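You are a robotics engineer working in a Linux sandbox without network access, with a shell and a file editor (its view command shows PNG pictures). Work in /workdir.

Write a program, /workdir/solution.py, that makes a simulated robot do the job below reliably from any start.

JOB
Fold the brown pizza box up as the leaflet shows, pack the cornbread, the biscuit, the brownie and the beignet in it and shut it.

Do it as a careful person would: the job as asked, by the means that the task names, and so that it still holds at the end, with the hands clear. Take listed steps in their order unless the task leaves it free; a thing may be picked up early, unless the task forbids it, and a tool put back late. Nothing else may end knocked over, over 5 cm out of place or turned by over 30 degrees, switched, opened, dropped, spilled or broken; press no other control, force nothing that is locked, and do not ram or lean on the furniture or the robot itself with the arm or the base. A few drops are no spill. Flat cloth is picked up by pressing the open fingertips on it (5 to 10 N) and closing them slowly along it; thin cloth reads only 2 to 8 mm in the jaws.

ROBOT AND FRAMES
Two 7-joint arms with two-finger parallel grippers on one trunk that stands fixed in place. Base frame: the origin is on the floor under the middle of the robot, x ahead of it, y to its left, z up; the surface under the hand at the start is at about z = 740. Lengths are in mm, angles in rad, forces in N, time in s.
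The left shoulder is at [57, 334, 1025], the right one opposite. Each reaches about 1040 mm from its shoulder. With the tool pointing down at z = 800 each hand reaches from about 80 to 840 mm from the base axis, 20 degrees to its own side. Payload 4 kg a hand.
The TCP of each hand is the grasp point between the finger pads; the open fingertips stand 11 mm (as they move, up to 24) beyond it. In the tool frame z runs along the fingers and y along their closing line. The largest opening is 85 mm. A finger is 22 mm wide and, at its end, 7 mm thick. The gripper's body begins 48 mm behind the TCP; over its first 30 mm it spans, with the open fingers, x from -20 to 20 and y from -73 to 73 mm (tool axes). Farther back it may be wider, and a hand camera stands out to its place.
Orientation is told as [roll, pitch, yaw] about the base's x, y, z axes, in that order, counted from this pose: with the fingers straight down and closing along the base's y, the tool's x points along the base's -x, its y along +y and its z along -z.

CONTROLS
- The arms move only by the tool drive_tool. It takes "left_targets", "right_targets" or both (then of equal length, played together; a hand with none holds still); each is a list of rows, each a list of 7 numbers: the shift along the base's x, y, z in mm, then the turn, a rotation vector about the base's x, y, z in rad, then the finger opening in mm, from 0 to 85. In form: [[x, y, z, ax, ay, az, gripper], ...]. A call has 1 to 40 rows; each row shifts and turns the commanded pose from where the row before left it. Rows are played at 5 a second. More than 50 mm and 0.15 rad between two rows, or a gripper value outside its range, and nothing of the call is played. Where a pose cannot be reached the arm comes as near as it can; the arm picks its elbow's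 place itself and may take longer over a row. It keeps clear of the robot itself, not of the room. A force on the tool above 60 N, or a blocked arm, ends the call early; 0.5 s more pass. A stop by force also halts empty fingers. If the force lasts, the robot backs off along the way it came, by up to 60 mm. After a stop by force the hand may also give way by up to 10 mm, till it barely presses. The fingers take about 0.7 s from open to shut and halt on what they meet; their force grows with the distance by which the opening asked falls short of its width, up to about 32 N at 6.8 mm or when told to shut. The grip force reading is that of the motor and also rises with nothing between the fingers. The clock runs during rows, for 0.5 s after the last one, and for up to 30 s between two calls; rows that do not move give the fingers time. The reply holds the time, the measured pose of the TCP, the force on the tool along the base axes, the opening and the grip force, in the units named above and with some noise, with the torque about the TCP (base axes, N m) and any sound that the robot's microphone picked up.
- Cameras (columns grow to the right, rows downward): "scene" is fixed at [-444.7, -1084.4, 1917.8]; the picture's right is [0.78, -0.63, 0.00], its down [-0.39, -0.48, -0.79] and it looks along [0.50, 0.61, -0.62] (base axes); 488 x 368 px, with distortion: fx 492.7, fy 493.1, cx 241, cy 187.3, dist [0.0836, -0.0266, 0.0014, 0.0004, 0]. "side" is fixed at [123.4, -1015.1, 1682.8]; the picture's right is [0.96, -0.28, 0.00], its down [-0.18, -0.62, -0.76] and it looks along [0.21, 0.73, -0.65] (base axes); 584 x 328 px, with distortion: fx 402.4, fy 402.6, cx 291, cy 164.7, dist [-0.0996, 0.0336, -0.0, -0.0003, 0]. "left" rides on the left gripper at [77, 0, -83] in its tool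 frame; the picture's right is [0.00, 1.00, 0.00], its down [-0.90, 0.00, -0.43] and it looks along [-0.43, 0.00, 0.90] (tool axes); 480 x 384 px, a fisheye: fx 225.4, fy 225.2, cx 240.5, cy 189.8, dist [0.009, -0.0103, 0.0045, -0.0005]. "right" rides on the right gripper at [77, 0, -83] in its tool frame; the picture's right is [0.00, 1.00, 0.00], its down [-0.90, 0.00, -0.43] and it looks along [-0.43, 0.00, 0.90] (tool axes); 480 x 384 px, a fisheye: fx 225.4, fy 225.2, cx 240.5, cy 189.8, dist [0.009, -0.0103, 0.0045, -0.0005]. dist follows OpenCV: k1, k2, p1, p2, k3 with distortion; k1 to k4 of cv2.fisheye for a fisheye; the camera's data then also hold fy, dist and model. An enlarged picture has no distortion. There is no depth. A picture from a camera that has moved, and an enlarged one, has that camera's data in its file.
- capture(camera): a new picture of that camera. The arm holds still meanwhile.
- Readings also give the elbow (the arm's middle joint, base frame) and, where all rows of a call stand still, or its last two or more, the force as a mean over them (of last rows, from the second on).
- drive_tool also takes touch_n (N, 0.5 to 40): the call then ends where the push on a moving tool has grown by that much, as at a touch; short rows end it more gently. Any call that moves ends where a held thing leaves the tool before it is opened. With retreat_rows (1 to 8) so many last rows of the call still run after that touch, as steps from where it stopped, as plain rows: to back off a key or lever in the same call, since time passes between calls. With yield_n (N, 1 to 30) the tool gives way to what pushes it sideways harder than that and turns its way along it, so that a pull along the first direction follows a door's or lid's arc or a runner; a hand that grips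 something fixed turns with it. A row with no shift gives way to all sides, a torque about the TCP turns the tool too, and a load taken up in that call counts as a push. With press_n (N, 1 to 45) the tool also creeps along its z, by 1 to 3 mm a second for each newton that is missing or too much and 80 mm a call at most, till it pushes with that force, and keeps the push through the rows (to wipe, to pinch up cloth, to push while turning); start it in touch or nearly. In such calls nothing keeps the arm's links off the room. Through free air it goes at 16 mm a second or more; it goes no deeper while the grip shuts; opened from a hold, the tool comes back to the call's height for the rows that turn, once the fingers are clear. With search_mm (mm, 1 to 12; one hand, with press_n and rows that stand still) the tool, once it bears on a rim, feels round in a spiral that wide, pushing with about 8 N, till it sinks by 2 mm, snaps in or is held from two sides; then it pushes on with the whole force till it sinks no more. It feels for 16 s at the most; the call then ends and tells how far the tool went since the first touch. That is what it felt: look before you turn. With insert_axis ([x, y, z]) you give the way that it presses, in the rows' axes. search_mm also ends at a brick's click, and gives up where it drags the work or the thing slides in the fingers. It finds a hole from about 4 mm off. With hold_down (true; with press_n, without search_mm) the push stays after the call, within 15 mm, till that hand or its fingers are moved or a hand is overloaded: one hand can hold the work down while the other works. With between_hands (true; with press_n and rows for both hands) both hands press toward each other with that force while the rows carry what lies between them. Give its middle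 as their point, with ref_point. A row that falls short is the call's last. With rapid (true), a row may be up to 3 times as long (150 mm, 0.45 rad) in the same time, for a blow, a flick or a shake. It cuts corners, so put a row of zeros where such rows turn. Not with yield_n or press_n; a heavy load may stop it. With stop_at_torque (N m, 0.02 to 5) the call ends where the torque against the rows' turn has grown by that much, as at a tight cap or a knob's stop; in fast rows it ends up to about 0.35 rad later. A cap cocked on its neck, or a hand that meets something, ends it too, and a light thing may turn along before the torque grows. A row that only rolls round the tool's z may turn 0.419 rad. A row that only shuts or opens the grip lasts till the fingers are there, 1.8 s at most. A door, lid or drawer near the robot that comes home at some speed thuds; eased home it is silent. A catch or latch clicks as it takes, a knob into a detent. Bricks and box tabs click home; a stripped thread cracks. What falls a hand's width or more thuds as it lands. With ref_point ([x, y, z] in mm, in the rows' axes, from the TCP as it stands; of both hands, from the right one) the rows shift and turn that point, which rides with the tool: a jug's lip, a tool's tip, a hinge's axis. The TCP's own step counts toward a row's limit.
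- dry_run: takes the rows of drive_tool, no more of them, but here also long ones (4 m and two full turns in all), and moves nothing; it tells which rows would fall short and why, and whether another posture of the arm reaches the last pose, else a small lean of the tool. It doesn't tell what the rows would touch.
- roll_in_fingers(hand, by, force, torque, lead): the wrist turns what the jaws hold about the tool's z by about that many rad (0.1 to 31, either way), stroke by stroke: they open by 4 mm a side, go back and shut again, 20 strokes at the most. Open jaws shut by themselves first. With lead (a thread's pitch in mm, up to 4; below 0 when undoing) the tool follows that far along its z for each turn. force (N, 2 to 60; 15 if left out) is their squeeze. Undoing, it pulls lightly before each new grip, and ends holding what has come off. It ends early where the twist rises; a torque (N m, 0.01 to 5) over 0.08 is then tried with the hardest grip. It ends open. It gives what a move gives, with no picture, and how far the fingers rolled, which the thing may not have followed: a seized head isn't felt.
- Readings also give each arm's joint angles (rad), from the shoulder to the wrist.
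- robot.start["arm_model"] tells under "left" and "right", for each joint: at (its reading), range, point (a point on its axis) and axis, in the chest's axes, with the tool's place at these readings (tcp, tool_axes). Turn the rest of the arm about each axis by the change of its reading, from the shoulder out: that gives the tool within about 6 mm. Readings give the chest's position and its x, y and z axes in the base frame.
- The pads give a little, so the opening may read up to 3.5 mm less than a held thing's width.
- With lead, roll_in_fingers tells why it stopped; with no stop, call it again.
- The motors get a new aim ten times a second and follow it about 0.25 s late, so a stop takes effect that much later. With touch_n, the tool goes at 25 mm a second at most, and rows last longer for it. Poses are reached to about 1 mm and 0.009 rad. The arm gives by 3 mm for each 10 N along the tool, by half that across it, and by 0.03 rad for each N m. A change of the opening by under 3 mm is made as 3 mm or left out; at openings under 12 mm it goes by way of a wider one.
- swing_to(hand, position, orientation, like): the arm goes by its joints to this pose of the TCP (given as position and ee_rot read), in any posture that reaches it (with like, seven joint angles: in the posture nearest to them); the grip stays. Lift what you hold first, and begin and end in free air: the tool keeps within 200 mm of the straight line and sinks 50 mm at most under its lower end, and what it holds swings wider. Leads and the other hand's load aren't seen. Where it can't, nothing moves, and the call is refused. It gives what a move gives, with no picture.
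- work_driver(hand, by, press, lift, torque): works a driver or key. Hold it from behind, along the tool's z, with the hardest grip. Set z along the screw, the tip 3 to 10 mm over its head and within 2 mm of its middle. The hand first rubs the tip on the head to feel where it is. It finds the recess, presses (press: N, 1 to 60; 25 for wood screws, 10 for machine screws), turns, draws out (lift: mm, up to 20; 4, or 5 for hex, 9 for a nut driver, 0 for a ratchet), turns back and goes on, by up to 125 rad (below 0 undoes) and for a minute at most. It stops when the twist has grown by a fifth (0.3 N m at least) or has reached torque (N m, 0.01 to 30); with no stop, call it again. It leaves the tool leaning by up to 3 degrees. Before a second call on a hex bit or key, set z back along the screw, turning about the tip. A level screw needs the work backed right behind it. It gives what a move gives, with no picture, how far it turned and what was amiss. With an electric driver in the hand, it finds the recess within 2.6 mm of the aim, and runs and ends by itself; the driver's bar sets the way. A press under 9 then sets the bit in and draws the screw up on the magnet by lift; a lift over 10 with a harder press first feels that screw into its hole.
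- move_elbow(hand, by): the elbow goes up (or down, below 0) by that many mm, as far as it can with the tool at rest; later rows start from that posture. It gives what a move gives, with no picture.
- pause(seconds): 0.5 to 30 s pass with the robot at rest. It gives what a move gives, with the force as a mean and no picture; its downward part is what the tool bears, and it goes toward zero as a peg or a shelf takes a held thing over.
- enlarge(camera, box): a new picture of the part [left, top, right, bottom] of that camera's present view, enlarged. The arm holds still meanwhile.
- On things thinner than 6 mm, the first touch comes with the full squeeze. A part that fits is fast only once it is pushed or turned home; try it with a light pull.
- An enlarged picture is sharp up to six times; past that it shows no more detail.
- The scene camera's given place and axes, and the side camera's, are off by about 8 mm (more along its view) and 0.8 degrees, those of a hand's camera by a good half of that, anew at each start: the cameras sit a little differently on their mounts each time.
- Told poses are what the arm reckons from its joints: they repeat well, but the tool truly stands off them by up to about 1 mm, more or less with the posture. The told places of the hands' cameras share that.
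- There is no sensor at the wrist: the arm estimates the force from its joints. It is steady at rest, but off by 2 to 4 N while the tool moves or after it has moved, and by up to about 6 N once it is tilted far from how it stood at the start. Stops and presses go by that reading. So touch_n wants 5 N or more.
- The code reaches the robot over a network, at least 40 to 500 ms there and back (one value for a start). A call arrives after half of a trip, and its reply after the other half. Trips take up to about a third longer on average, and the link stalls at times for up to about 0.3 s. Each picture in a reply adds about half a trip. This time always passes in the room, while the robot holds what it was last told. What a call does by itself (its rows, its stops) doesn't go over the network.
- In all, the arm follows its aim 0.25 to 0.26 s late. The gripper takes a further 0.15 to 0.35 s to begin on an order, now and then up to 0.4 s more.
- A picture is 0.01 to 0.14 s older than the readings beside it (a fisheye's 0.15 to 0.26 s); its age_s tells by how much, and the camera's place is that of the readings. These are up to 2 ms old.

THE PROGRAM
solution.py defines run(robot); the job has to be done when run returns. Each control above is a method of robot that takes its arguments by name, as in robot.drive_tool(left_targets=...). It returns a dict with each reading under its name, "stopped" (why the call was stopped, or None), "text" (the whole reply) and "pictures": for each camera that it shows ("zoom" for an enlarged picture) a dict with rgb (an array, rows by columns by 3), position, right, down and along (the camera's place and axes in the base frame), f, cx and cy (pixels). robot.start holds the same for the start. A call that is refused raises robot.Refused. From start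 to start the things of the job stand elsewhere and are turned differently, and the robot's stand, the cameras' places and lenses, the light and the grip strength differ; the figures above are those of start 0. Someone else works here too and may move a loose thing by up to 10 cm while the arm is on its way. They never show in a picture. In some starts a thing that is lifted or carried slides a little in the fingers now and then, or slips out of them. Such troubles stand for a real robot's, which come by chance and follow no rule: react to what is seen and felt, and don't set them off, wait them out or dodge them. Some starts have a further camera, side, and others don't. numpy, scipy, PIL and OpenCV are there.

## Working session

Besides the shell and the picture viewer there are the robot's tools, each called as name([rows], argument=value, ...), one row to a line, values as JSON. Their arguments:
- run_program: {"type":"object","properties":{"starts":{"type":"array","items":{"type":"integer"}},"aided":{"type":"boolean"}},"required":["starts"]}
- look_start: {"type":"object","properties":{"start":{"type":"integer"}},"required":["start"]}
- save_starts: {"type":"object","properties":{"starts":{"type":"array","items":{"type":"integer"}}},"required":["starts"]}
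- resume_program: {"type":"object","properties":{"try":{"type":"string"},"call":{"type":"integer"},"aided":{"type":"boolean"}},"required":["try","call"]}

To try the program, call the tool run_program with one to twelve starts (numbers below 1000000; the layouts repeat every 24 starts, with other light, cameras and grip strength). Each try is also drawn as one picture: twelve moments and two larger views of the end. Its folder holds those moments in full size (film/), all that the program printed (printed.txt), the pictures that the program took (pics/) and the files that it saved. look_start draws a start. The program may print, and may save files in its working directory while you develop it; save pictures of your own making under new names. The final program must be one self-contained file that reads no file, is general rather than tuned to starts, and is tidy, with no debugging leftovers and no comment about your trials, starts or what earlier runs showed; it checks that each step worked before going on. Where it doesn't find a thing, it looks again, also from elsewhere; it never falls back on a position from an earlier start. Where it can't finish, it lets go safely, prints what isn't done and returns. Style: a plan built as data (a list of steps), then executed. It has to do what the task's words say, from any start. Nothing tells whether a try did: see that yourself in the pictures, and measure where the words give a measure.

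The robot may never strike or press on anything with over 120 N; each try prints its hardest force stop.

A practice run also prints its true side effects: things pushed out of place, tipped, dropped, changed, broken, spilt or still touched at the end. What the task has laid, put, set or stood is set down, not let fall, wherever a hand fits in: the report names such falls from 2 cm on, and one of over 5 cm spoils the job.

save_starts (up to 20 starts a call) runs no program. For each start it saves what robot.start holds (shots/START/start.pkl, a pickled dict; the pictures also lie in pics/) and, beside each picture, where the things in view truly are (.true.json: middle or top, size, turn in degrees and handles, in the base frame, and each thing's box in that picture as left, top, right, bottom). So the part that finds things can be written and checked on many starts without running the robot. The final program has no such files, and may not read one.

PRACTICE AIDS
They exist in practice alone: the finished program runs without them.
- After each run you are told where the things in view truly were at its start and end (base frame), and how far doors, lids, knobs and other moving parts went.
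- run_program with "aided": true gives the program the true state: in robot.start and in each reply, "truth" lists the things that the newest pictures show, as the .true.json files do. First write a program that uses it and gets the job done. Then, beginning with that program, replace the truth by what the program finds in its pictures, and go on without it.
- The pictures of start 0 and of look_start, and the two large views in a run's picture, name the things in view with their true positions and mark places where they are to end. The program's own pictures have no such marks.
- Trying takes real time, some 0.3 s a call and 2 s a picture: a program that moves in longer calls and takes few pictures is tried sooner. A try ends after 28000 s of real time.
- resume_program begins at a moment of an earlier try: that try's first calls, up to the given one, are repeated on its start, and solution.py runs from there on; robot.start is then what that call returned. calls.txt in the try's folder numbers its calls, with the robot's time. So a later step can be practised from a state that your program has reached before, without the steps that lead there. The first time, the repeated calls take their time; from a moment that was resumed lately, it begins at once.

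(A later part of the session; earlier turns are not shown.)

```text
truly, at the end (base frame, mm): brown pizza box middle [375.0, -90.0, 741.0], turned 179.0 degrees; cornbread middle [412.0, -126.0, 757.0], turned -91.0 degrees; brown pizza box inside top [375.0, -92.0, 743.0], turned 179.0 degrees; biscuit middle [338.0, -128.0, 758.0], turned -159.0 degrees; brownie middle [414.0, -52.0, 755.0], turned 179.0 degrees; beignet middle [342.0, -54.0, 757.0], turned -91.0 degrees; brown pizza box lid middle [375.0, -96.0, 793.0], turned to 93.3 degrees (shut 90.0, open 0.0); brown pizza box wall top middle [377.0, -1.0, 797.0], turned to 85.3 degrees (shut 90.0, open 0.0); brown pizza box inner wall middle [377.0, -5.0, 770.0], turned to 94.0 degrees (shut 90.0, open 0.0); brown pizza box lid flap middle [377.0, -9.0, 767.0], turned to 86.7 degrees (shut 90.0, open 0.0); brown pizza box front wall middle [377.0, 2.0, 769.0], turned to 89.5 degrees (shut 90.0, open 0.0); brown pizza box right lid wing middle [293.0, -92.0, 771.0], turned to 89.9 degrees (shut 90.0, open 0.0); brown pizza box left lid wing middle [458.0, -95.0, 771.0], turned to 88.9 degrees (shut 90.0, open 0.0); brown pizza box right side middle [289.0, -88.0, 769.0], turned to 89.6 degrees (shut 90.0, open 0.0); brown pizza box left side middle [462.0, -92.0, 769.0], turned to 89.6 degrees (shut 90.0, open 0.0); brown pizza box right front ear middle [320.0, 0.0, 769.0], turned to 89.6 degrees (shut 90.0, open 0.0)
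truly, parts that move: brown pizza box inner wall turns from 90 (shut) to 0 (open) degrees: -0 at the start, -0 to 121 on the way, 94 at the end; brown pizza box wall top turns from 90 (shut) to 0 (open) degrees: -0 at the start, -0.1 to 94.4 on the way, 85.3 at the end; brown pizza box front wall turns from 90 (shut) to 0 (open) degrees: -0 at the start, -0.1 to 90.7 on the way, 89.5 at the end; brown pizza box left front ear turns from 90 (shut) to 0 (open) degrees: -0 at the start, -19 to 135.7 on the way, 89.6 at the end; brown pizza box right front ear turns from 90 (shut) to 0 (open) degrees: -0 at the start, -23.4 to 136.9 on the way, 89.6 at the end; brown pizza box left side turns from 90 (shut) to 0 (open) degrees: -0 at the start, -0 to 143.1 on the way, 89.6 at the end; brown pizza box right side turns from 90 (shut) to 0 (open) degrees: -0 at the start, -0 to 144.7 on the way, 89.6 at the end; brown pizza box back wall turns from 90 (shut) to 0 (open) degrees: -0 at the start, -0.9 to 90.4 on the way, 88.9 at the end
fold the near wall up: stopped in row 5 (right hand): the force on the tool changed by as much as was asked; the commanded pose now lies on the row's line, as far along as the tool got
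fold the near wall up: stopped in row 10 (right hand): the force on the tool changed by as much as was asked; the commanded pose now lies on the row's line, as far along as the tool got
fold the near wing: stopped in row 7 (left hand): the force on the tool changed by as much as was asked; the commanded pose now lies on the row's line, as far along as the tool got
fold the near wing: stopped in row 8 (left hand): the force on the tool changed by as much as was asked; the commanded pose now lies on the row's line, as far along as the tool got
fold the near wing: stopped in row 9 (left hand): the force on the tool changed by as much as was asked; the commanded pose now lies on the row's line, as far along as the tool got
fold the far wing: stopped in row 12 (right hand): the force on the tool changed by as much as was asked; the commanded pose now lies on the row's line, as far along as the tool got
pack the cornbread: the fingers do not feel the cornbread
pack the cornbread: the fingers do not feel the cornbread
pack the biscuit: the biscuit has been moved
pack the biscuit: the fingers do not feel the biscuit
pack the beignet: the fingers do not feel the beignet
pack the beignet: stopped in row 17 (left hand): the force on the tool changed by as much as was asked; the commanded pose now lies on the row's line, as far along as the tool got
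pack the beignet: stopped in row 16 (left hand): the force on the tool changed by as much as was asked; the commanded pose now lies on the row's line, as far along as the tool got
pack the beignet: stopped in row 17 (left hand): the force on the tool changed by as much as was asked; the commanded pose now lies on the row's line, as far along as the tool got
pack the beignet: stopped in row 16 (left hand): the force on the tool changed by as much as was asked; the commanded pose now lies on the row's line, as far along as the tool got
The box is folded, packed and shut.

start 89: the program ran to its end; ended at 934 s after 559 calls; force stops 0; side effects: none; picture: runs/057_start89/film.png
truly, at the start (base frame, mm): brown pizza box middle [509.0, -154.0, 741.0], turned 161.0 degrees; cornbread middle [466.0, 164.0, 764.0], turned 94.0 degrees; brown pizza box inside top [508.0, -156.0, 743.0], turned 161.0 degrees; biscuit middle [466.0, 249.0, 765.0], turned 90.0 degrees; brownie middle [381.0, 164.0, 762.0], turned 87.0 degrees; beignet middle [381.0, 249.0, 764.0], turned 97.0 degrees; box leaflet middle [632.0, 291.0, 873.0], turned -87.0 degrees; blue serving board middle [424.0, 206.0, 745.0], turned 90.0 degrees; brown pizza box right side middle [401.0, -116.0, 741.0], turned to -0.0 degrees (shut 90.0, open 0.0); brown pizza box right back ear middle [362.0, -227.0, 741.0], turned to 0.0 degrees (shut 90.0, open 0.0); brown pizza box back wall middle [469.0, -267.0, 741.0], turned to -0.0 degrees (shut 90.0, open 0.0); brown pizza box right front ear middle [441.0, -5.0, 741.0], turned to -0.0 degrees (shut 90.0, open 0.0); brown pizza box front wall middle [549.0, -42.0, 741.0], turned to -0.0 degrees (shut 90.0, open 0.0); brown pizza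 box inner wall middle [569.0, 16.0, 741.0], turned to -0.0 degrees (shut 90.0, open 0.0); brown pizza box wall top middle [559.0, -13.0, 741.0], turned to -0.0 degrees (shut 90.0, open 0.0); brown pizza box left side middle [617.0, -192.0, 741.0], turned to -0.0 degrees (shut 90.0, open 0.0)
truly, at the end (base frame, mm): brown pizza box middle [473.0, -64.0, 741.0], turned 179.0 degrees; cornbread middle [510.0, -100.0, 757.0], turned 90.0 degrees; brown pizza box inside top [473.0, -66.0, 743.0], turned 179.0 degrees; brownie middle [513.0, -28.0, 755.0], turned 178.0 degrees; brown pizza box lid middle [473.0, -71.0, 795.0], turned to 93.2 degrees (shut 90.0, open 0.0); brown pizza box wall top middle [474.0, 24.0, 797.0], turned to 82.8 degrees (shut 90.0, open 0.0); brown pizza box lid flap middle [474.0, 16.0, 771.0], turned to 86.7 degrees (shut 90.0, open 0.0); brown pizza box inner wall middle [474.0, 20.0, 770.0], turned to 96.4 degrees (shut 90.0, open 0.0); brown pizza box front wall middle [474.0, 28.0, 769.0], turned to 89.5 degrees (shut 90.0, open 0.0); brown pizza box left lid wing middle [556.0, -69.0, 773.0], turned to 88.1 degrees (shut 90.0, open 0.0); brown pizza box right lid wing middle [391.0, -67.0, 773.0], turned to 88.4 degrees (shut 90.0, open 0.0); brown pizza box left side middle [560.0, -65.0, 769.0], turned to 89.4 degrees (shut 90.0, open 0.0); brown pizza box left front ear middle [532.0, 24.0, 769.0], turned to 89.6 degrees (shut 90.0, open 0.0); brown pizza box right front ear middle [417.0, 25.0, 769.0], turned to 89.6 degrees (shut 90.0, open 0.0); brown pizza box right side middle [387.0, -63.0, 769.0], turned to 89.4 degrees (shut 90.0, open 0.0); brown pizza box back wall middle [472.0, -157.0, 769.0], turned to 87.7 degrees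 (shut 90.0, open 0.0)
truly, parts that move: brown pizza box right side turns from 90 (shut) to 0 (open) degrees: -0 at the start, -0 to 143.8 on the way, 89.4 at the end; brown pizza box right back ear turns from 90 (shut) to 0 (open) degrees: 0 at the start, -20.8 to 136.6 on the way, 89.5 at the end; brown pizza box back wall turns from 90 (shut) to 0 (open) degrees: -0 at the start, -1.1 to 90.4 on the way, 87.7 at the end; brown pizza box right front ear turns from 90 (shut) to 0 (open) degrees: -0 at the start, -20.9 to 138.2 on the way, 89.6 at the end; brown pizza box front wall turns from 90 (shut) to 0 (open) degrees: -0 at the start, -0.1 to 91.8 on the way, 89.5 at the end; brown pizza box inner wall turns from 90 (shut) to 0 (open) degrees: -0 at the start, -0 to 121.6 on the way, 96.4 at the end; brown pizza box wall top turns from 90 (shut) to 0 (open) degrees: -0 at the start, -0 to 94.4 on the way, 82.8 at the end; brown pizza box left side turns from 90 (shut) to 0 (open) degrees: -0 at the start, -0 to 142 on the way, 89.4 at the end
fold the near wing: stopped in row 4 (left hand): the force on the tool changed by as much as was asked; the commanded pose now lies on the row's line, as far along as the tool got
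fold the near wing: stopped in row 4 (left hand): the force on the tool changed by as much as was asked; the commanded pose now lies on the row's line, as far along as the tool got
fold the near wing: stopped in row 15 (left hand): the force on the tool changed by as much as was asked; the commanded pose now lies on the row's line, as far along as the tool got
pack the biscuit: the biscuit has been moved
pack the biscuit: the fingers do not feel the biscuit
pack the biscuit: stopped in row 17 (left hand): the force on the tool changed by as much as was asked; the commanded pose now lies on the row's line, as far along as the tool got
pack the brownie: the fingers do not feel the brownie
pack the beignet: stopped in row 17 (left hand): the force on the tool changed by as much as was asked; the commanded pose now lies on the row's line, as far along as the tool got
pack the beignet: the fingers do not feel the beignet
The box is folded, packed and shut.

start 90: the program ran to its end; ended at 761 s after 458 calls; force stops 0; side effects: none; picture: runs/057_start90/film.png
truly, at the start (base frame, mm): brown pizza box middle [471.0, -170.0, 741.0], turned 157.0 degrees; cornbread middle [328.0, 187.0, 764.0], turned -78.0 degrees; brown pizza box inside top [470.0, -171.0, 743.0], turned 157.0 degrees; biscuit middle [341.0, 103.0, 765.0], turned -82.0 degrees; brownie middle [412.0, 199.0, 762.0], turned -85.0 degrees; beignet middle [425.0, 115.0, 764.0], turned -75.0 degrees; box leaflet middle [588.0, 288.0, 873.0], turned -92.0 degrees; brown pizza box left side middle [576.0, -214.0, 741.0], turned to -0.0 degrees (shut 90.0, open 0.0); brown pizza box front wall middle [517.0, -60.0, 741.0], turned to -0.0 degrees (shut 90.0, open 0.0); brown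 pizza box left front ear middle [622.0, -106.0, 741.0], turned to -0.0 degrees (shut 90.0, open 0.0); brown pizza box wall top middle [529.0, -31.0, 741.0], turned to -0.0 degrees (shut 90.0, open 0.0); brown pizza box back wall middle [425.0, -280.0, 741.0], turned to -0.0 degrees (shut 90.0, open 0.0); brown pizza box right side middle [366.0, -126.0, 741.0], turned to -0.0 degrees (shut 90.0, open 0.0); brown pizza box left back ear middle [531.0, -322.0, 741.0], turned to 0.0 degrees (shut 90.0, open 0.0); brown pizza box inner wall middle [541.0, -3.0, 741.0], turned to -0.0 degrees (shut 90.0, open 0.0); brown pizza box right front ear middle [411.0, -17.0, 741.0], turned to -0.0 degrees (shut 90.0, open 0.0)
truly, at the end (base frame, mm): brown pizza box middle [429.0, -61.0, 741.0], turned 179.0 degrees; brown pizza box inside top [429.0, -62.0, 743.0], turned 179.0 degrees; biscuit middle [394.0, -98.0, 758.0], turned -59.0 degrees; brownie middle [469.0, -23.0, 755.0], turned -92.0 degrees; brown pizza box lid middle [429.0, -68.0, 794.0], turned to 93.9 degrees (shut 90.0, open 0.0); brown pizza box wall top middle [431.0, 28.0, 797.0], turned to 82.6 degrees (shut 90.0, open 0.0); brown pizza box inner wall middle [431.0, 24.0, 770.0], turned to 96.6 degrees (shut 90.0, open 0.0); brown pizza box lid flap middle [431.0, 19.0, 768.0], turned to 86.0 degrees (shut 90.0, open 0.0); brown pizza box front wall middle [431.0, 31.0, 769.0], turned to 89.5 degrees (shut 90.0, open 0.0); brown pizza box left lid wing middle [512.0, -67.0, 772.0], turned to 88.5 degrees (shut 90.0, open 0.0); brown pizza box right lid wing middle [347.0, -63.0, 772.0], turned to 89.8 degrees (shut 90.0, open 0.0); brown pizza box left side middle [516.0, -63.0, 769.0], turned to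 89.6 degrees (shut 90.0, open 0.0); brown pizza box left front ear middle [489.0, 26.0, 769.0], turned to 89.6 degrees (shut 90.0, open 0.0); brown pizza box right side middle [343.0, -59.0, 769.0], turned to 89.6 degrees (shut 90.0, open 0.0); brown pizza box right front ear middle [374.0, 29.0, 769.0], turned to 89.6 degrees (shut 90.0, open 0.0); brown pizza box back wall middle [427.0, -153.0, 769.0], turned to 87.8 degrees (shut 90.0, open 0.0)
truly, parts that move: brown pizza box left side turns from 90 (shut) to 0 (open) degrees: -0 at the start, -0 to 142.2 on the way, 89.6 at the end; brown pizza box front wall turns from 90 (shut) to 0 (open) degrees: -0 at the start, -0.1 to 91.8 on the way, 89.5 at the end; brown pizza box left front ear turns from 90 (shut) to 0 (open) degrees: -0 at the start, -16.4 to 137.3 on the way, 89.6 at the end; brown pizza box wall top turns from 90 (shut) to 0 (open) degrees: -0 at the start, -0 to 94.5 on the way, 82.6 at the end; brown pizza box back wall turns from 90 (shut) to 0 (open) degrees: -0 at the start, -1.4 to 90.4 on the way, 87.8 at the end; brown pizza box right side turns from 90 (shut) to 0 (open) degrees: -0 at the start, -0 to 144.4 on the way, 89.6 at the end; brown pizza box left back ear turns from 90 (shut) to 0 (open) degrees: 0 at the start, -16.3 to 135.3 on the way, 89.5 at the end; brown pizza box inner wall turns from 90 (shut) to 0 (open) degrees: -0 at the start, -0 to 123.4 on the way, 96.6 at the end
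fold the far wall up: stopped in row 12 (left hand): the force on the tool changed by as much as was asked; the commanded pose now lies on the row's line, as far along as the tool got
fold the near wing: stopped in row 9 (right hand): the force on the tool changed by as much as was asked; the commanded pose now lies on the row's line, as far along as the tool got
fold the near wing: stopped in row 4 (left hand): the force on the tool changed by as much as was asked; the commanded pose now lies on the row's line, as far along as the tool got
fold the near wing: stopped in row 12 (left hand): the force on the tool changed by as much as was asked; the commanded pose now lies on the row's line, as far along as the tool got
The box is folded, packed and shut.

start 91: the program ran to its end; ended at 800 s after 453 calls; force stops 0; side effects: none; picture: runs/057_start91/film.png
truly, at the start (base frame, mm): brown pizza box middle [455.0, -216.0, 741.0], turned 177.0 degrees; cornbread middle [335.0, 167.0, 764.0], turned -82.0 degrees; brown pizza box inside top [455.0, -218.0, 743.0], turned 177.0 degrees; biscuit middle [341.0, 82.0, 765.0], turned -86.0 degrees; brownie middle [420.0, 173.0, 762.0], turned -89.0 degrees; beignet middle [426.0, 88.0, 764.0], turned -79.0 degrees; box leaflet middle [587.0, 237.0, 873.0], turned -91.0 degrees; brown pizza box back wall middle [448.0, -335.0, 741.0], turned to -0.0 degrees (shut 90.0, open 0.0); brown pizza box left side middle [569.0, -222.0, 741.0], turned to -0.0 degrees (shut 90.0, open 0.0); brown pizza box left back ear middle [562.0, -340.0, 741.0], turned to 0.0 degrees (shut 90.0, open 0.0); blue serving board middle [380.0, 127.0, 745.0], turned -86.0 degrees; brown pizza box right side middle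 [341.0, -210.0, 741.0], turned to -0.0 degrees (shut 90.0, open 0.0); brown pizza box front wall middle [461.0, -97.0, 741.0], turned to -0.0 degrees (shut 90.0, open 0.0); brown pizza box right back ear middle [334.0, -327.0, 741.0], turned to 0.0 degrees (shut 90.0, open 0.0); brown pizza box left front ear middle [575.0, -105.0, 741.0], turned to -0.0 degrees (shut 90.0, open 0.0); brown pizza box wall top middle [463.0, -66.0, 741.0], turned to -0.0 degrees (shut 90.0, open 0.0)
truly, at the end (base frame, mm): brown pizza box middle [419.0, -88.0, 741.0], turned 179.0 degrees; cornbread middle [458.0, -126.0, 757.0], turned -91.0 degrees; brown pizza box inside top [419.0, -90.0, 743.0], turned 179.0 degrees; biscuit middle [385.0, -126.0, 758.0], turned -58.0 degrees; brownie middle [459.0, -54.0, 755.0], turned -91.0 degrees; beignet middle [388.0, -52.0, 757.0], turned -91.0 degrees; brown pizza box lid middle [419.0, -93.0, 794.0], turned to 92.1 degrees (shut 90.0, open 0.0); brown pizza box wall top middle [419.0, 1.0, 797.0], turned to 85.9 degrees (shut 90.0, open 0.0); brown pizza box inner wall middle [419.0, -3.0, 770.0], turned to 93.4 degrees (shut 90.0, open 0.0); brown pizza box lid flap middle [419.0, -7.0, 768.0], turned to 88.1 degrees (shut 90.0, open 0.0); brown pizza box front wall middle [419.0, 4.0, 769.0], turned to 89.5 degrees (shut 90.0, open 0.0); brown pizza box left lid wing middle [501.0, -91.0, 772.0], turned to 88.1 degrees (shut 90.0, open 0.0); brown pizza box right lid wing middle [337.0, -90.0, 772.0], turned to 90.3 degrees (shut 90.0, open 0.0); brown pizza box left side middle [505.0, -89.0, 769.0], turned to 89.4 degrees (shut 90.0, open 0.0); brown pizza box left front ear middle [477.0, 0.0, 769.0], turned to 89.6 degrees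 (shut 90.0, open 0.0); brown pizza box right side middle [332.0, -87.0, 769.0], turned to 89.4 degrees (shut 90.0, open 0.0)
truly, parts that move: brown pizza box back wall turns from 90 (shut) to 0 (open) degrees: -0 at the start, -1.1 to 90.4 on the way, 89.7 at the end; brown pizza box left side turns from 90 (shut) to 0 (open) degrees: -0 at the start, -0 to 141.6 on the way, 89.4 at the end; brown pizza box left back ear turns from 90 (shut) to 0 (open) degrees: 0 at the start, -14.3 to 137.6 on the way, 89.6 at the end; brown pizza box right side turns from 90 (shut) to 0 (open) degrees: -0 at the start, -0 to 144.4 on the way, 89.4 at the end; brown pizza box front wall turns from 90 (shut) to 0 (open) degrees: -0 at the start, -0.1 to 91.5 on the way, 89.5 at the end; brown pizza box right back ear turns from 90 (shut) to 0 (open) degrees: 0 at the start, -22.5 to 137.2 on the way, 89.6 at the end; brown pizza box left front ear turns from 90 (shut) to 0 (open) degrees: -0 at the start, -14.4 to 138.2 on the way, 89.6 at the end; brown pizza box wall top turns from 90 (shut) to 0 (open) degrees: -0 at the start, -0 to 94.5 on the way, 85.9 at the end
fold the near wing: stopped in row 14 (left hand): the force on the tool changed by as much as was asked; the commanded pose now lies on the row's line, as far along as the tool got
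fold the near wing: stopped in row 7 (left hand): the force on the tool changed by as much as was asked; the commanded pose now lies on the row's line, as far along as the tool got
fold the near wing: stopped in row 5 (left hand): the force on the tool changed by as much as was asked; the commanded pose now lies on the row's line, as far along as the tool got
The box is folded, packed and shut.

start 92: the program ran to its end; ended at 910 s after 469 calls; force stops 0; side effects: none; picture: runs/057_start92/film.png
truly, at the start (base frame, mm): brown pizza box middle [418.0, -133.0, 741.0], turned -173.0 degrees; cornbread middle [337.0, 265.0, 764.0], turned -85.0 degrees; brown pizza box inside top [418.0, -135.0, 743.0], turned -173.0 degrees; biscuit middle [339.0, 180.0, 765.0], turned -89.0 degrees; brownie middle [422.0, 267.0, 762.0], turned -92.0 degrees; beignet middle [424.0, 182.0, 764.0], turned -82.0 degrees; box leaflet middle [593.0, 334.0, 873.0], turned -90.0 degrees; brown pizza box left side middle [532.0, -120.0, 741.0], turned to -0.0 degrees (shut 90.0, open 0.0); blue serving board middle [381.0, 223.0, 745.0], turned -89.0 degrees; brown pizza box front wall middle [404.0, -15.0, 741.0], turned to -0.0 degrees (shut 90.0, open 0.0); brown pizza box left front ear middle [518.0, -3.0, 741.0], turned to -0.0 degrees (shut 90.0, open 0.0); brown pizza box wall top middle [401.0, 16.0, 741.0], turned to -0.0 degrees (shut 90.0, open 0.0); brown pizza box back wall middle [432.0, -252.0, 741.0], turned to -0.0 degrees (shut 90.0, open 0.0); brown pizza box right side middle [305.0, -147.0, 741.0], turned to -0.0 degrees (shut 90.0, open 0.0); brown pizza box left back ear middle [545.0, -237.0, 741.0], turned to 0.0 degrees (shut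 90.0, open 0.0); brown pizza box inner wall middle [397.0, 46.0, 741.0], turned to -0.0 degrees (shut 90.0, open 0.0)
truly, at the end (base frame, mm): brown pizza box middle [422.0, -58.0, 741.0], turned 179.0 degrees; cornbread middle [457.0, -96.0, 757.0], turned -90.0 degrees; brown pizza box inside top [422.0, -59.0, 743.0], turned 179.0 degrees; biscuit middle [385.0, -97.0, 758.0], turned -61.0 degrees; brownie middle [459.0, -24.0, 755.0], turned -91.0 degrees; brown pizza box lid middle [422.0, -65.0, 794.0], turned to 94.1 degrees (shut 90.0, open 0.0); brown pizza box wall top middle [423.0, 31.0, 797.0], turned to 86.3 degrees (shut 90.0, open 0.0); brown pizza box inner wall middle [423.0, 27.0, 770.0], turned to 93.0 degrees (shut 90.0, open 0.0); brown pizza box lid flap middle [423.0, 23.0, 768.0], turned to 85.7 degrees (shut 90.0, open 0.0); brown pizza box front wall middle [423.0, 34.0, 769.0], turned to 89.5 degrees (shut 90.0, open 0.0); brown pizza box right lid wing middle [340.0, -61.0, 772.0], turned to 89.7 degrees (shut 90.0, open 0.0); brown pizza box left lid wing middle [504.0, -63.0, 772.0], turned to 88.8 degrees (shut 90.0, open 0.0); brown pizza box right side middle [335.0, -56.0, 769.0], turned to 89.6 degrees (shut 90.0, open 0.0); brown pizza box left side middle [508.0, -59.0, 769.0], turned to 89.6 degrees (shut 90.0, open 0.0); brown pizza box left front ear middle [480.0, 30.0, 769.0], turned to 89.6 degrees (shut 90.0, open 0.0); brown pizza box back wall middle [420.0, -150.0, 769.0], turned to 87.8 degrees (shut 90.0, open 0.0)
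truly, parts that move: brown pizza box left side turns from 90 (shut) to 0 (open) degrees: -0 at the start, -0 to 142.5 on the way, 89.6 at the end; brown pizza box front wall turns from 90 (shut) to 0 (open) degrees: -0 at the start, -0.1 to 90.7 on the way, 89.5 at the end; brown pizza box left front ear turns from 90 (shut) to 0 (open) degrees: -0 at the start, -17.3 to 136.2 on the way, 89.6 at the end; brown pizza box wall top turns from 90 (shut) to 0 (open) degrees: -0 at the start, -0.1 to 94.5 on the way, 86.3 at the end; brown pizza box back wall turns from 90 (shut) to 0 (open) degrees: -0 at the start, -0.9 to 90.4 on the way, 87.8 at the end; brown pizza box right side turns from 90 (shut) to 0 (open) degrees: -0 at the start, -0 to 145.4 on the way, 89.6 at the end; brown pizza box left back ear turns from 90 (shut) to 0 (open) degrees: 0 at the start, -17.3 to 137.9 on the way, 89.5 at the end; brown pizza box inner wall turns from 90 (shut) to 0 (open) degrees: -0 at the start, -0 to 121 on the way, 93 at the end
fold the near wing: stopped in row 4 (left hand): the force on the tool changed by as much as was asked; the commanded pose now lies on the row's line, as far along as the tool got
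fold the near wing: stopped in row 16 (right hand): the force on the tool changed by as much as was asked; the commanded pose now lies on the row's line, as far along as the tool got
pack the beignet: the beignet has been moved
pack the beignet: stopped in row 16 (left hand): the force on the tool changed by as much as was asked; the commanded pose now lies on the row's line, as far along as the tool got
The box is folded, packed and shut.

start 93: the program ran to its end; ended at 885 s after 465 calls; force stops 0; side effects: none; picture: runs/057_start93/film.png
truly, at the start (base frame, mm): brown pizza box middle [425.0, -194.0, 741.0], turned -151.0 degrees; cornbread middle [333.0, 211.0, 764.0], turned -81.0 degrees; brown pizza box inside top [426.0, -196.0, 743.0], turned -151.0 degrees; biscuit middle [340.0, 126.0, 765.0], turned -85.0 degrees; brownie middle [418.0, 218.0, 762.0], turned -88.0 degrees; beignet middle [425.0, 133.0, 764.0], turned -78.0 degrees; box leaflet middle [589.0, 285.0, 873.0], turned -90.0 degrees; brown pizza box left side middle [525.0, -139.0, 741.0], turned to -0.0 degrees (shut 90.0, open 0.0); brown pizza box left back ear middle [582.0, -242.0, 741.0], turned to 0.0 degrees (shut 90.0, open 0.0); brown pizza box back wall middle [483.0, -298.0, 741.0], turned to -0.0 degrees (shut 90.0, open 0.0); brown pizza box left front ear middle [467.0, -36.0, 741.0], turned to -0.0 degrees (shut 90.0, open 0.0); brown pizza box front wall middle [367.0, -90.0, 741.0], turned to -0.0 degrees (shut 90.0, open 0.0); blue serving board middle [379.0, 172.0, 745.0], turned -85.0 degrees; brown pizza box right side middle [325.0, -250.0, 741.0], turned to -0.0 degrees (shut 90.0, open 0.0); brown pizza box wall top middle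 [352.0, -63.0, 741.0], turned to -0.0 degrees (shut 90.0, open 0.0); brown pizza box left lid wing middle [631.0, -351.0, 741.0], turned to 0.0 degrees (shut 90.0, open 0.0)
truly, at the end (base frame, mm): brown pizza box middle [423.0, -60.0, 741.0], turned -180.0 degrees; cornbread middle [460.0, -96.0, 757.0], turned -91.0 degrees; brown pizza box inside top [423.0, -61.0, 743.0], turned -180.0 degrees; biscuit middle [387.0, -100.0, 758.0], turned -66.0 degrees; brownie middle [460.0, -23.0, 755.0], turned -90.0 degrees; beignet middle [387.0, -25.0, 757.0], turned -90.0 degrees; brown pizza box lid middle [423.0, -67.0, 795.0], turned to 93.5 degrees (shut 90.0, open 0.0); brown pizza box wall top middle [423.0, 29.0, 797.0], turned to 84.6 degrees (shut 90.0, open 0.0); brown pizza box lid flap middle [423.0, 21.0, 770.0], turned to 86.3 degrees (shut 90.0, open 0.0); brown pizza box inner wall middle [423.0, 25.0, 770.0], turned to 94.7 degrees (shut 90.0, open 0.0); brown pizza box front wall middle [423.0, 32.0, 769.0], turned to 89.5 degrees (shut 90.0, open 0.0); brown pizza box right lid wing middle [341.0, -64.0, 773.0], turned to 89.9 degrees (shut 90.0, open 0.0); brown pizza box left lid wing middle [506.0, -64.0, 773.0], turned to 88.1 degrees (shut 90.0, open 0.0); brown pizza box right side middle [337.0, -60.0, 769.0], turned to 89.5 degrees (shut 90.0, open 0.0); brown pizza box right front ear middle [366.0, 29.0, 769.0], turned to 89.6 degrees (shut 90.0, open 0.0); brown pizza box left side middle [510.0, -60.0, 769.0], turned to 89.5 degrees (shut 90.0, open 0.0)
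truly, parts that move: brown pizza box left side turns from 90 (shut) to 0 (open) degrees: -0 at the start, -0 to 141.2 on the way, 89.5 at the end; brown pizza box left back ear turns from 90 (shut) to 0 (open) degrees: 0 at the start, -13.5 to 137.1 on the way, 89.5 at the end; brown pizza box back wall turns from 90 (shut) to 0 (open) degrees: -0 at the start, -1.1 to 90.5 on the way, 87.8 at the end; brown pizza box left front ear turns from 90 (shut) to 0 (open) degrees: -0 at the start, -13.6 to 136.5 on the way, 89.6 at the end; brown pizza box front wall turns from 90 (shut) to 0 (open) degrees: -0 at the start, -0.1 to 90.8 on the way, 89.5 at the end; brown pizza box right side turns from 90 (shut) to 0 (open) degrees: -0 at the start, -0 to 143.3 on the way, 89.5 at the end; brown pizza box wall top turns from 90 (shut) to 0 (open) degrees: -0 at the start, -0 to 94.4 on the way, 84.6 at the end; brown pizza box left lid wing turns from 90 (shut) to 0 (open) degrees: 0 at the start, 0 to 147.4 on the way, 88.1 at the end
fold the near wing: stopped in row 8 (left hand): the force on the tool changed by as much as was asked; the commanded pose now lies on the row's line, as far along as the tool got
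fold the near wing: stopped in row 3 (left hand): the force on the tool changed by as much as was asked; the commanded pose now lies on the row's line, as far along as the tool got
fold the near wing: stopped in row 11 (left hand): the force on the tool changed by as much as was asked; the commanded pose now lies on the row's line, as far along as the tool got
fold the near wing: stopped in row 5 (left hand): the force on the tool changed by as much as was asked; the commanded pose now lies on the row's line, as far along as the tool got
The box is folded, packed and shut.

start 94: the program ran to its end; ended at 1004 s after 555 calls; force stops 0; side effects: none; picture: runs/057_start94/film.png
truly, at the start (base frame, mm): brown pizza box middle [432.0, -214.0, 741.0], turned 150.0 degrees; cornbread middle [321.0, 197.0, 764.0], turned -78.0 degrees; brown pizza box inside top [431.0, -215.0, 743.0], turned 150.0 degrees; biscuit middle [332.0, 113.0, 765.0], turned -82.0 degrees; brownie middle [405.0, 208.0, 762.0], turned -85.0 degrees; beignet middle [417.0, 124.0, 764.0], turned -75.0 degrees; box leaflet middle [588.0, 229.0, 873.0], turned -90.0 degrees; brown pizza box front wall middle [491.0, -111.0, 741.0], turned to -0.0 degrees (shut 90.0, open 0.0); brown pizza box left front ear middle [589.0, -169.0, 741.0], turned to -0.0 degrees (shut 90.0, open 0.0); brown pizza box left side middle [531.0, -271.0, 741.0], turned to -0.0 degrees (shut 90.0, open 0.0); brown pizza box wall top middle [506.0, -84.0, 741.0], turned to -0.0 degrees (shut 90.0, open 0.0); blue serving board middle [369.0, 160.0, 745.0], turned -82.0 degrees; brown pizza box inner wall middle [521.0, -57.0, 741.0], turned to -0.0 degrees (shut 90.0, open 0.0); brown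 pizza box right front ear middle [391.0, -55.0, 741.0], turned to -0.0 degrees (shut 90.0, open 0.0); brown pizza box right side middle [333.0, -157.0, 741.0], turned to 0.0 degrees (shut 90.0, open 0.0); brown pizza box left back ear middle [472.0, -373.0, 741.0], turned to 0.0 degrees (shut 90.0, open 0.0)
truly, at the end (base frame, mm): brown pizza box middle [421.0, -101.0, 741.0], turned 179.0 degrees; cornbread middle [457.0, -138.0, 757.0], turned -1.0 degrees; brown pizza box inside top [421.0, -103.0, 743.0], turned 179.0 degrees; biscuit middle [385.0, -138.0, 758.0], turned -55.0 degrees; brownie middle [458.0, -67.0, 755.0], turned -91.0 degrees; beignet middle [387.0, -65.0, 757.0], turned -90.0 degrees; brown pizza box lid middle [421.0, -106.0, 794.0], turned to 91.9 degrees (shut 90.0, open 0.0); brown pizza box wall top middle [422.0, -12.0, 797.0], turned to 83.9 degrees (shut 90.0, open 0.0); brown pizza box inner wall middle [422.0, -16.0, 770.0], turned to 95.3 degrees (shut 90.0, open 0.0); brown pizza box lid flap middle [422.0, -20.0, 768.0], turned to 88.3 degrees (shut 90.0, open 0.0); brown pizza box front wall middle [422.0, -9.0, 769.0], turned to 89.5 degrees (shut 90.0, open 0.0); brown pizza box left lid wing middle [503.0, -104.0, 772.0], turned to 88.6 degrees (shut 90.0, open 0.0); brown pizza box right lid wing middle [338.0, -102.0, 772.0], turned to 88.7 degrees (shut 90.0, open 0.0); brown pizza box left side middle [508.0, -102.0, 769.0], turned to 89.4 degrees (shut 90.0, open 0.0); brown pizza box left front ear middle [479.0, -13.0, 769.0], turned to 89.6 degrees (shut 90.0, open 0.0); brown pizza box right front ear middle [365.0, -12.0, 769.0], turned to 89.6 degrees (shut 90.0, open 0.0)
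truly, parts that move: brown pizza box front wall turns from 90 (shut) to 0 (open) degrees: -0 at the start, -0.1 to 91.7 on the way, 89.5 at the end; brown pizza box left front ear turns from 90 (shut) to 0 (open) degrees: -0 at the start, -17.4 to 136.4 on the way, 89.6 at the end; brown pizza box left side turns from 90 (shut) to 0 (open) degrees: -0 at the start, -0 to 142.6 on the way, 89.4 at the end; brown pizza box wall top turns from 90 (shut) to 0 (open) degrees: -0 at the start, -0.1 to 94.4 on the way, 83.9 at the end; brown pizza box inner wall turns from 90 (shut) to 0 (open) degrees: -0 at the start, -0 to 120.7 on the way, 95.3 at the end; brown pizza box right front ear turns from 90 (shut) to 0 (open) degrees: -0 at the start, -17.7 to 137.3 on the way, 89.6 at the end; brown pizza box right side turns from 90 (shut) to 0 (open) degrees: 0 at the start, 0 to 142.7 on the way, 89.4 at the end; brown pizza box left back ear turns from 90 (shut) to 0 (open) degrees: 0 at the start, -17.4 to 135.7 on the way, 89.6 at the end
fold the far wall up: stopped in row 15 (right hand): the force on the tool changed by as much as was asked; the commanded pose now lies on the row's line, as far along as the tool got
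fold the near wing: stopped in row 4 (left hand): the force on the tool changed by as much as was asked; the commanded pose now lies on the row's line, as far along as the tool got
fold the near wing: stopped in row 10 (left hand): the force on the tool changed by as much as was asked; the commanded pose now lies on the row's line, as far along as the tool got
fold the near wing: stopped in row 12 (left hand): the force on the tool changed by as much as was asked; the commanded pose now lies on the row's line, as far along as the tool got
pack the cornbread: the fingers do not feel the cornbread
pack the brownie: the brownie has been moved
pack the brownie: the fingers do not feel the brownie
pack the brownie: the fingers do not feel the brownie
The box is folded, packed and shut.

start 95: the program ran to its end; ended at 887 s after 514 calls; force stops 0; side effects: none; picture: runs/057_start95/film.png
truly, at the start (base frame, mm): brown pizza box middle [411.0, -116.0, 741.0], turned -178.0 degrees; cornbread middle [354.0, 299.0, 764.0], turned -170.0 degrees; brown pizza box inside top [411.0, -117.0, 743.0], turned -178.0 degrees; biscuit middle [270.0, 291.0, 765.0], turned -174.0 degrees; brownie middle [362.0, 214.0, 762.0], turned -177.0 degrees; beignet middle [278.0, 206.0, 764.0], turned -167.0 degrees; brown pizza box front wall middle [407.0, 4.0, 741.0], turned to -0.0 degrees (shut 90.0, open 0.0); brown pizza box wall top middle [406.0, 35.0, 741.0], turned to -0.0 degrees (shut 90.0, open 0.0); brown pizza box inner wall middle [405.0, 65.0, 741.0], turned to -0.0 degrees (shut 90.0, open 0.0); box leaflet middle [542.0, 335.0, 873.0], turned -90.0 degrees; brown pizza box right front ear middle [293.0, -2.0, 741.0], turned to -0.0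 degrees (shut 90.0, open 0.0); brown pizza box left front ear middle [521.0, 6.0, 741.0], turned to -0.0 degrees (shut 90.0, open 0.0); brown pizza box right side middle [297.0, -120.0, 741.0], turned to -0.0 degrees (shut 90.0, open 0.0); door lever middle [672.0, 762.0, 1021.0], turned to -0.0 degrees (shut 0.0, open 40.0); brown pizza box left side middle [525.0, -112.0, 741.0], turned to -0.0 degrees (shut 90.0, open 0.0); blue serving board middle [316.0, 253.0, 745.0], turned -174.0 degrees
truly, at the end (base frame, mm): brown pizza box middle [374.0, -60.0, 741.0], turned 178.0 degrees; cornbread middle [411.0, -100.0, 757.0], turned 178.0 degrees; brown pizza box inside top [374.0, -62.0, 743.0], turned 178.0 degrees; biscuit middle [339.0, -100.0, 758.0], turned -113.0 degrees; brownie middle [412.0, -25.0, 755.0], turned 178.0 degrees; beignet middle [339.0, -25.0, 758.0], turned -93.0 degrees; brown pizza box lid middle [374.0, -67.0, 794.0], turned to 94.1 degrees (shut 90.0, open 0.0); brown pizza box wall top middle [377.0, 28.0, 797.0], turned to 87.1 degrees (shut 90.0, open 0.0); brown pizza box inner wall middle [377.0, 24.0, 770.0], turned to 92.1 degrees (shut 90.0, open 0.0); brown pizza box lid flap middle [376.0, 20.0, 768.0], turned to 85.7 degrees (shut 90.0, open 0.0); brown pizza box front wall middle [377.0, 31.0, 769.0], turned to 89.5 degrees (shut 90.0, open 0.0); brown pizza box right lid wing middle [292.0, -62.0, 772.0], turned to 90.2 degrees (shut 90.0, open 0.0); brown pizza box left lid wing middle [457.0, -67.0, 772.0], turned to 88.3 degrees (shut 90.0, open 0.0); brown pizza box left side middle [461.0, -63.0, 769.0], turned to 89.6 degrees (shut 90.0, open 0.0); brown pizza box right side middle [287.0, -58.0, 769.0], turned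 to 89.6 degrees (shut 90.0, open 0.0); brown pizza box left front ear middle [434.0, 26.0, 769.0], turned to 89.6 degrees (shut 90.0, open 0.0)
truly, parts that move: brown pizza box front wall turns from 90 (shut) to 0 (open) degrees: -0 at the start, -0.2 to 90.8 on the way, 89.5 at the end; brown pizza box wall top turns from 90 (shut) to 0 (open) degrees: -0 at the start, -0 to 94.3 on the way, 87.1 at the end; brown pizza box inner wall turns from 90 (shut) to 0 (open) degrees: -0 at the start, -0 to 122.6 on the way, 92.1 at the end; brown pizza box right front ear turns from 90 (shut) to 0 (open) degrees: -0 at the start, -22.4 to 137.8 on the way, 89.6 at the end; brown pizza box left front ear turns from 90 (shut) to 0 (open) degrees: -0 at the start, -18.2 to 136.5 on the way, 89.6 at the end; brown pizza box right side turns from 90 (shut) to 0 (open) degrees: -0 at the start, -0 to 144.4 on the way, 89.6 at the end; door lever turns from 0 (shut) to 40 (open) degrees: -0 at the start, -0 to -0 on the way, -0 at the end; brown pizza box left side turns from 90 (shut) to 0 (open) degrees: -0 at the start, -0 to 142.8 on the way, 89.6 at the end
fold the far wall up: stopped in row 8 (right hand): the force on the tool changed by as much as was asked; the commanded pose now lies on the row's line, as far along as the tool got
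fold the near wing: stopped in row 5 (left hand): the force on the tool changed by as much as was asked; the commanded pose now lies on the row's line, as far along as the tool got
fold the near wing: stopped in row 7 (left hand): the force on the tool changed by as much as was asked; the commanded pose now lies on the row's line, as far along as the tool got
fold the near wing: stopped in row 5 (left hand): the force on the tool changed by as much as was asked; the commanded pose now lies on the row's line, as far along as the tool got
pack the beignet: stopped in row 16 (left hand): the force on the tool changed by as much as was asked; the commanded pose now lies on the row's line, as far along as the tool got
pack the beignet: stopped in row 16 (left hand): the force on the tool changed by as much as was asked; the commanded pose now lies on the row's line, as far along as the tool got
The box is folded, packed and shut.

start 96: the program ran to its end; ended at 723 s after 430 calls; force stops 0; side effects: none; picture: runs/057_start96/film.png
truly, at the start (base frame, mm): brown pizza box middle [518.0, -96.0, 741.0], turned 166.0 degrees; cornbread middle [377.0, 259.0, 764.0], turned -89.0 degrees; brown pizza box inside top [518.0, -97.0, 743.0], turned 166.0 degrees; biscuit middle [372.0, 175.0, 765.0], turned -93.0 degrees; brownie middle [462.0, 255.0, 762.0], turned -96.0 degrees; beignet middle [457.0, 170.0, 764.0], turned -86.0 degrees; box leaflet middle [636.0, 332.0, 873.0], turned -91.0 degrees; brown pizza box right side middle [408.0, -68.0, 741.0], turned to -0.0 degrees (shut 90.0, open 0.0); blue serving board middle [417.0, 215.0, 745.0], turned -93.0 degrees; brown pizza box right back ear middle [379.0, -182.0, 741.0], turned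 to 0.0 degrees (shut 90.0, open 0.0); brown pizza box back wall middle [489.0, -211.0, 741.0], turned to -0.0 degrees (shut 90.0, open 0.0); brown pizza box right front ear middle [436.0, 46.0, 741.0], turned to -0.0 degrees (shut 90.0, open 0.0); brown pizza box front wall middle [547.0, 20.0, 741.0], turned to -0.0 degrees (shut 90.0, open 0.0); brown pizza box left side middle [629.0, -124.0, 741.0], turned to -0.0 degrees (shut 90.0, open 0.0); brown pizza box wall top middle [555.0, 50.0, 741.0], turned to -0.0 degrees (shut 90.0, open 0.0); brown pizza box left back ear middle [600.0, -237.0, 741.0], turned to 0.0 degrees (shut 90.0, open 0.0)
truly, at the end (base frame, mm): brown pizza box middle [470.0, -61.0, 741.0], turned 179.0 degrees; cornbread middle [506.0, -99.0, 757.0], turned -92.0 degrees; brown pizza box inside top [470.0, -62.0, 743.0], turned 179.0 degrees; biscuit middle [433.0, -97.0, 758.0], turned -70.0 degrees; brownie middle [508.0, -24.0, 755.0], turned -91.0 degrees; beignet middle [435.0, -24.0, 757.0], turned -90.0 degrees; brown pizza box lid middle [470.0, -68.0, 794.0], turned to 94.0 degrees (shut 90.0, open 0.0); brown pizza box wall top middle [472.0, 28.0, 797.0], turned to 84.9 degrees (shut 90.0, open 0.0); brown pizza box inner wall middle [472.0, 24.0, 770.0], turned to 94.4 degrees (shut 90.0, open 0.0); brown pizza box lid flap middle [471.0, 19.0, 768.0], turned to 85.8 degrees (shut 90.0, open 0.0); brown pizza box front wall middle [472.0, 31.0, 769.0], turned to 89.5 degrees (shut 90.0, open 0.0); brown pizza box left lid wing middle [553.0, -67.0, 772.0], turned to 88.1 degrees (shut 90.0, open 0.0); brown pizza box right lid wing middle [387.0, -64.0, 772.0], turned to 88.2 degrees (shut 90.0, open 0.0); brown pizza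 box left side middle [557.0, -62.0, 769.0], turned to 89.6 degrees (shut 90.0, open 0.0); brown pizza box right side middle [383.0, -59.0, 769.0], turned to 89.6 degrees (shut 90.0, open 0.0); brown pizza box left front ear middle [529.0, 27.0, 769.0], turned to 89.6 degrees (shut 90.0, open 0.0)
truly, parts that move: brown pizza box right side turns from 90 (shut) to 0 (open) degrees: -0 at the start, -0 to 144.7 on the way, 89.6 at the end; brown pizza box right back ear turns from 90 (shut) to 0 (open) degrees: 0 at the start, -23.2 to 138.8 on the way, 89.5 at the end; brown pizza box back wall turns from 90 (shut) to 0 (open) degrees: -0 at the start, -1.3 to 90.4 on the way, 87.8 at the end; brown pizza box right front ear turns from 90 (shut) to 0 (open) degrees: -0 at the start, -23.2 to 137 on the way, 89.6 at the end; brown pizza box front wall turns from 90 (shut) to 0 (open) degrees: -0 at the start, -0.1 to 90.9 on the way, 89.5 at the end; brown pizza box left side turns from 90 (shut) to 0 (open) degrees: -0 at the start, -0 to 141.6 on the way, 89.6 at the end; brown pizza box wall top turns from 90 (shut) to 0 (open) degrees: -0 at the start, -0 to 93.8 on the way, 84.9 at the end; brown pizza box left back ear turns from 90 (shut) to 0 (open) degrees: 0 at the start, -14.3 to 135.8 on the way, 89.5 at the end
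fold the far wall up: stopped in row 4 (left hand): the force on the tool changed by as much as was asked; the commanded pose now lies on the row's line, as far along as the tool got
The box is folded, packed and shut.

start 97: the program ran to its end; ended at 815 s after 481 calls; force stops 0; side effects: none; picture: runs/057_start97/film.png
truly, at the start (base frame, mm): brown pizza box middle [494.0, -295.0, 741.0], turned 151.0 degrees; cornbread middle [327.0, 97.0, 764.0], turned -77.0 degrees; brown pizza box inside top [493.0, -296.0, 743.0], turned 151.0 degrees; biscuit middle [340.0, 13.0, 765.0], turned -81.0 degrees; brownie middle [411.0, 110.0, 762.0], turned -84.0 degrees; beignet middle [424.0, 26.0, 764.0], turned -74.0 degrees; box leaflet middle [591.0, 148.0, 873.0], turned -91.0 degrees; brown pizza box right side middle [394.0, -239.0, 741.0], turned to -0.0 degrees (shut 90.0, open 0.0); brown pizza box back wall middle [436.0, -399.0, 741.0], turned to -0.0 degrees (shut 90.0, open 0.0); brown pizza box front wall middle [551.0, -190.0, 741.0], turned to -0.0 degrees (shut 90.0, open 0.0); brown pizza box right back ear middle [337.0, -342.0, 741.0], turned to 0.0 degrees (shut 90.0, open 0.0); blue serving board middle [376.0, 61.0, 745.0], turned -81.0 degrees; brown pizza box left side middle [593.0, -350.0, 741.0], turned to -0.0 degrees (shut 90.0, open 0.0); brown pizza box right front ear middle [451.0, -136.0, 741.0], turned to -0.0 degrees (shut 90.0, open 0.0); brown pizza box wall top middle [566.0, -163.0, 741.0], turned to -0.0 degrees (shut 90.0, open 0.0); brown pizza box left back ear middle [536.0, -453.0, 741.0], turned to 0.0 degrees (shut 90.0, open 0.0)
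truly, at the end (base frame, mm): brown pizza box middle [419.0, -178.0, 741.0], turned 180.0 degrees; cornbread middle [457.0, -215.0, 757.0], turned -90.0 degrees; brown pizza box inside top [419.0, -179.0, 743.0], turned 180.0 degrees; brownie middle [456.0, -140.0, 755.0], turned -91.0 degrees; brown pizza box lid middle [419.0, -185.0, 794.0], turned to 93.7 degrees (shut 90.0, open 0.0); brown pizza box wall top middle [420.0, -89.0, 797.0], turned to 86.2 degrees (shut 90.0, open 0.0); brown pizza box lid flap middle [420.0, -97.0, 769.0], turned to 86.2 degrees (shut 90.0, open 0.0); brown pizza box inner wall middle [420.0, -93.0, 770.0], turned to 93.1 degrees (shut 90.0, open 0.0); brown pizza box front wall middle [420.0, -86.0, 769.0], turned to 89.5 degrees (shut 90.0, open 0.0); brown pizza box right lid wing middle [336.0, -181.0, 773.0], turned to 88.3 degrees (shut 90.0, open 0.0); brown pizza box left lid wing middle [502.0, -182.0, 773.0], turned to 88.1 degrees (shut 90.0, open 0.0); brown pizza box right side middle [332.0, -177.0, 769.0], turned to 89.5 degrees (shut 90.0, open 0.0); brown pizza box right front ear middle [362.0, -89.0, 769.0], turned to 89.6 degrees (shut 90.0, open 0.0); brown pizza box left side middle [506.0, -178.0, 769.0], turned to 89.5 degrees (shut 90.0, open 0.0); brown pizza box left front ear middle [477.0, -89.0, 769.0], turned to 89.6 degrees (shut 90.0, open 0.0); brown pizza box back wall middle [419.0, -270.0, 769.0], turned to 87.8 degrees (shut 90.0, open 0.0)
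truly, parts that move: brown pizza box right side turns from 90 (shut) to 0 (open) degrees: -0 at the start, -0 to 142.5 on the way, 89.5 at the end; brown pizza box back wall turns from 90 (shut) to 0 (open) degrees: -0 at the start, -0.8 to 90.4 on the way, 87.8 at the end; brown pizza box front wall turns from 90 (shut) to 0 (open) degrees: -0 at the start, -0.1 to 90.6 on the way, 89.5 at the end; brown pizza box right back ear turns from 90 (shut) to 0 (open) degrees: 0 at the start, -17.1 to 138 on the way, 89.5 at the end; brown pizza box left side turns from 90 (shut) to 0 (open) degrees: -0 at the start, -0 to 143.6 on the way, 89.5 at the end; brown pizza box right front ear turns from 90 (shut) to 0 (open) degrees: -0 at the start, -17.2 to 136.7 on the way, 89.6 at the end; brown pizza box wall top turns from 90 (shut) to 0 (open) degrees: -0 at the start, -0 to 94.4 on the way, 86.2 at the end; brown pizza box left back ear turns from 90 (shut) to 0 (open) degrees: 0 at the start, -20.2 to 137.7 on the way, 89.5 at the end
fold the near wing: stopped in row 10 (right hand): the force on the tool changed by as much as was asked; the commanded pose now lies on the row's line, as far along as the tool got
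fold the near wing: stopped in row 6 (left hand): the force on the tool changed by as much as was asked; the commanded pose now lies on the row's line, as far along as the tool got
pack the beignet: the fingers do not feel the beignet
The box is folded, packed and shut.
```

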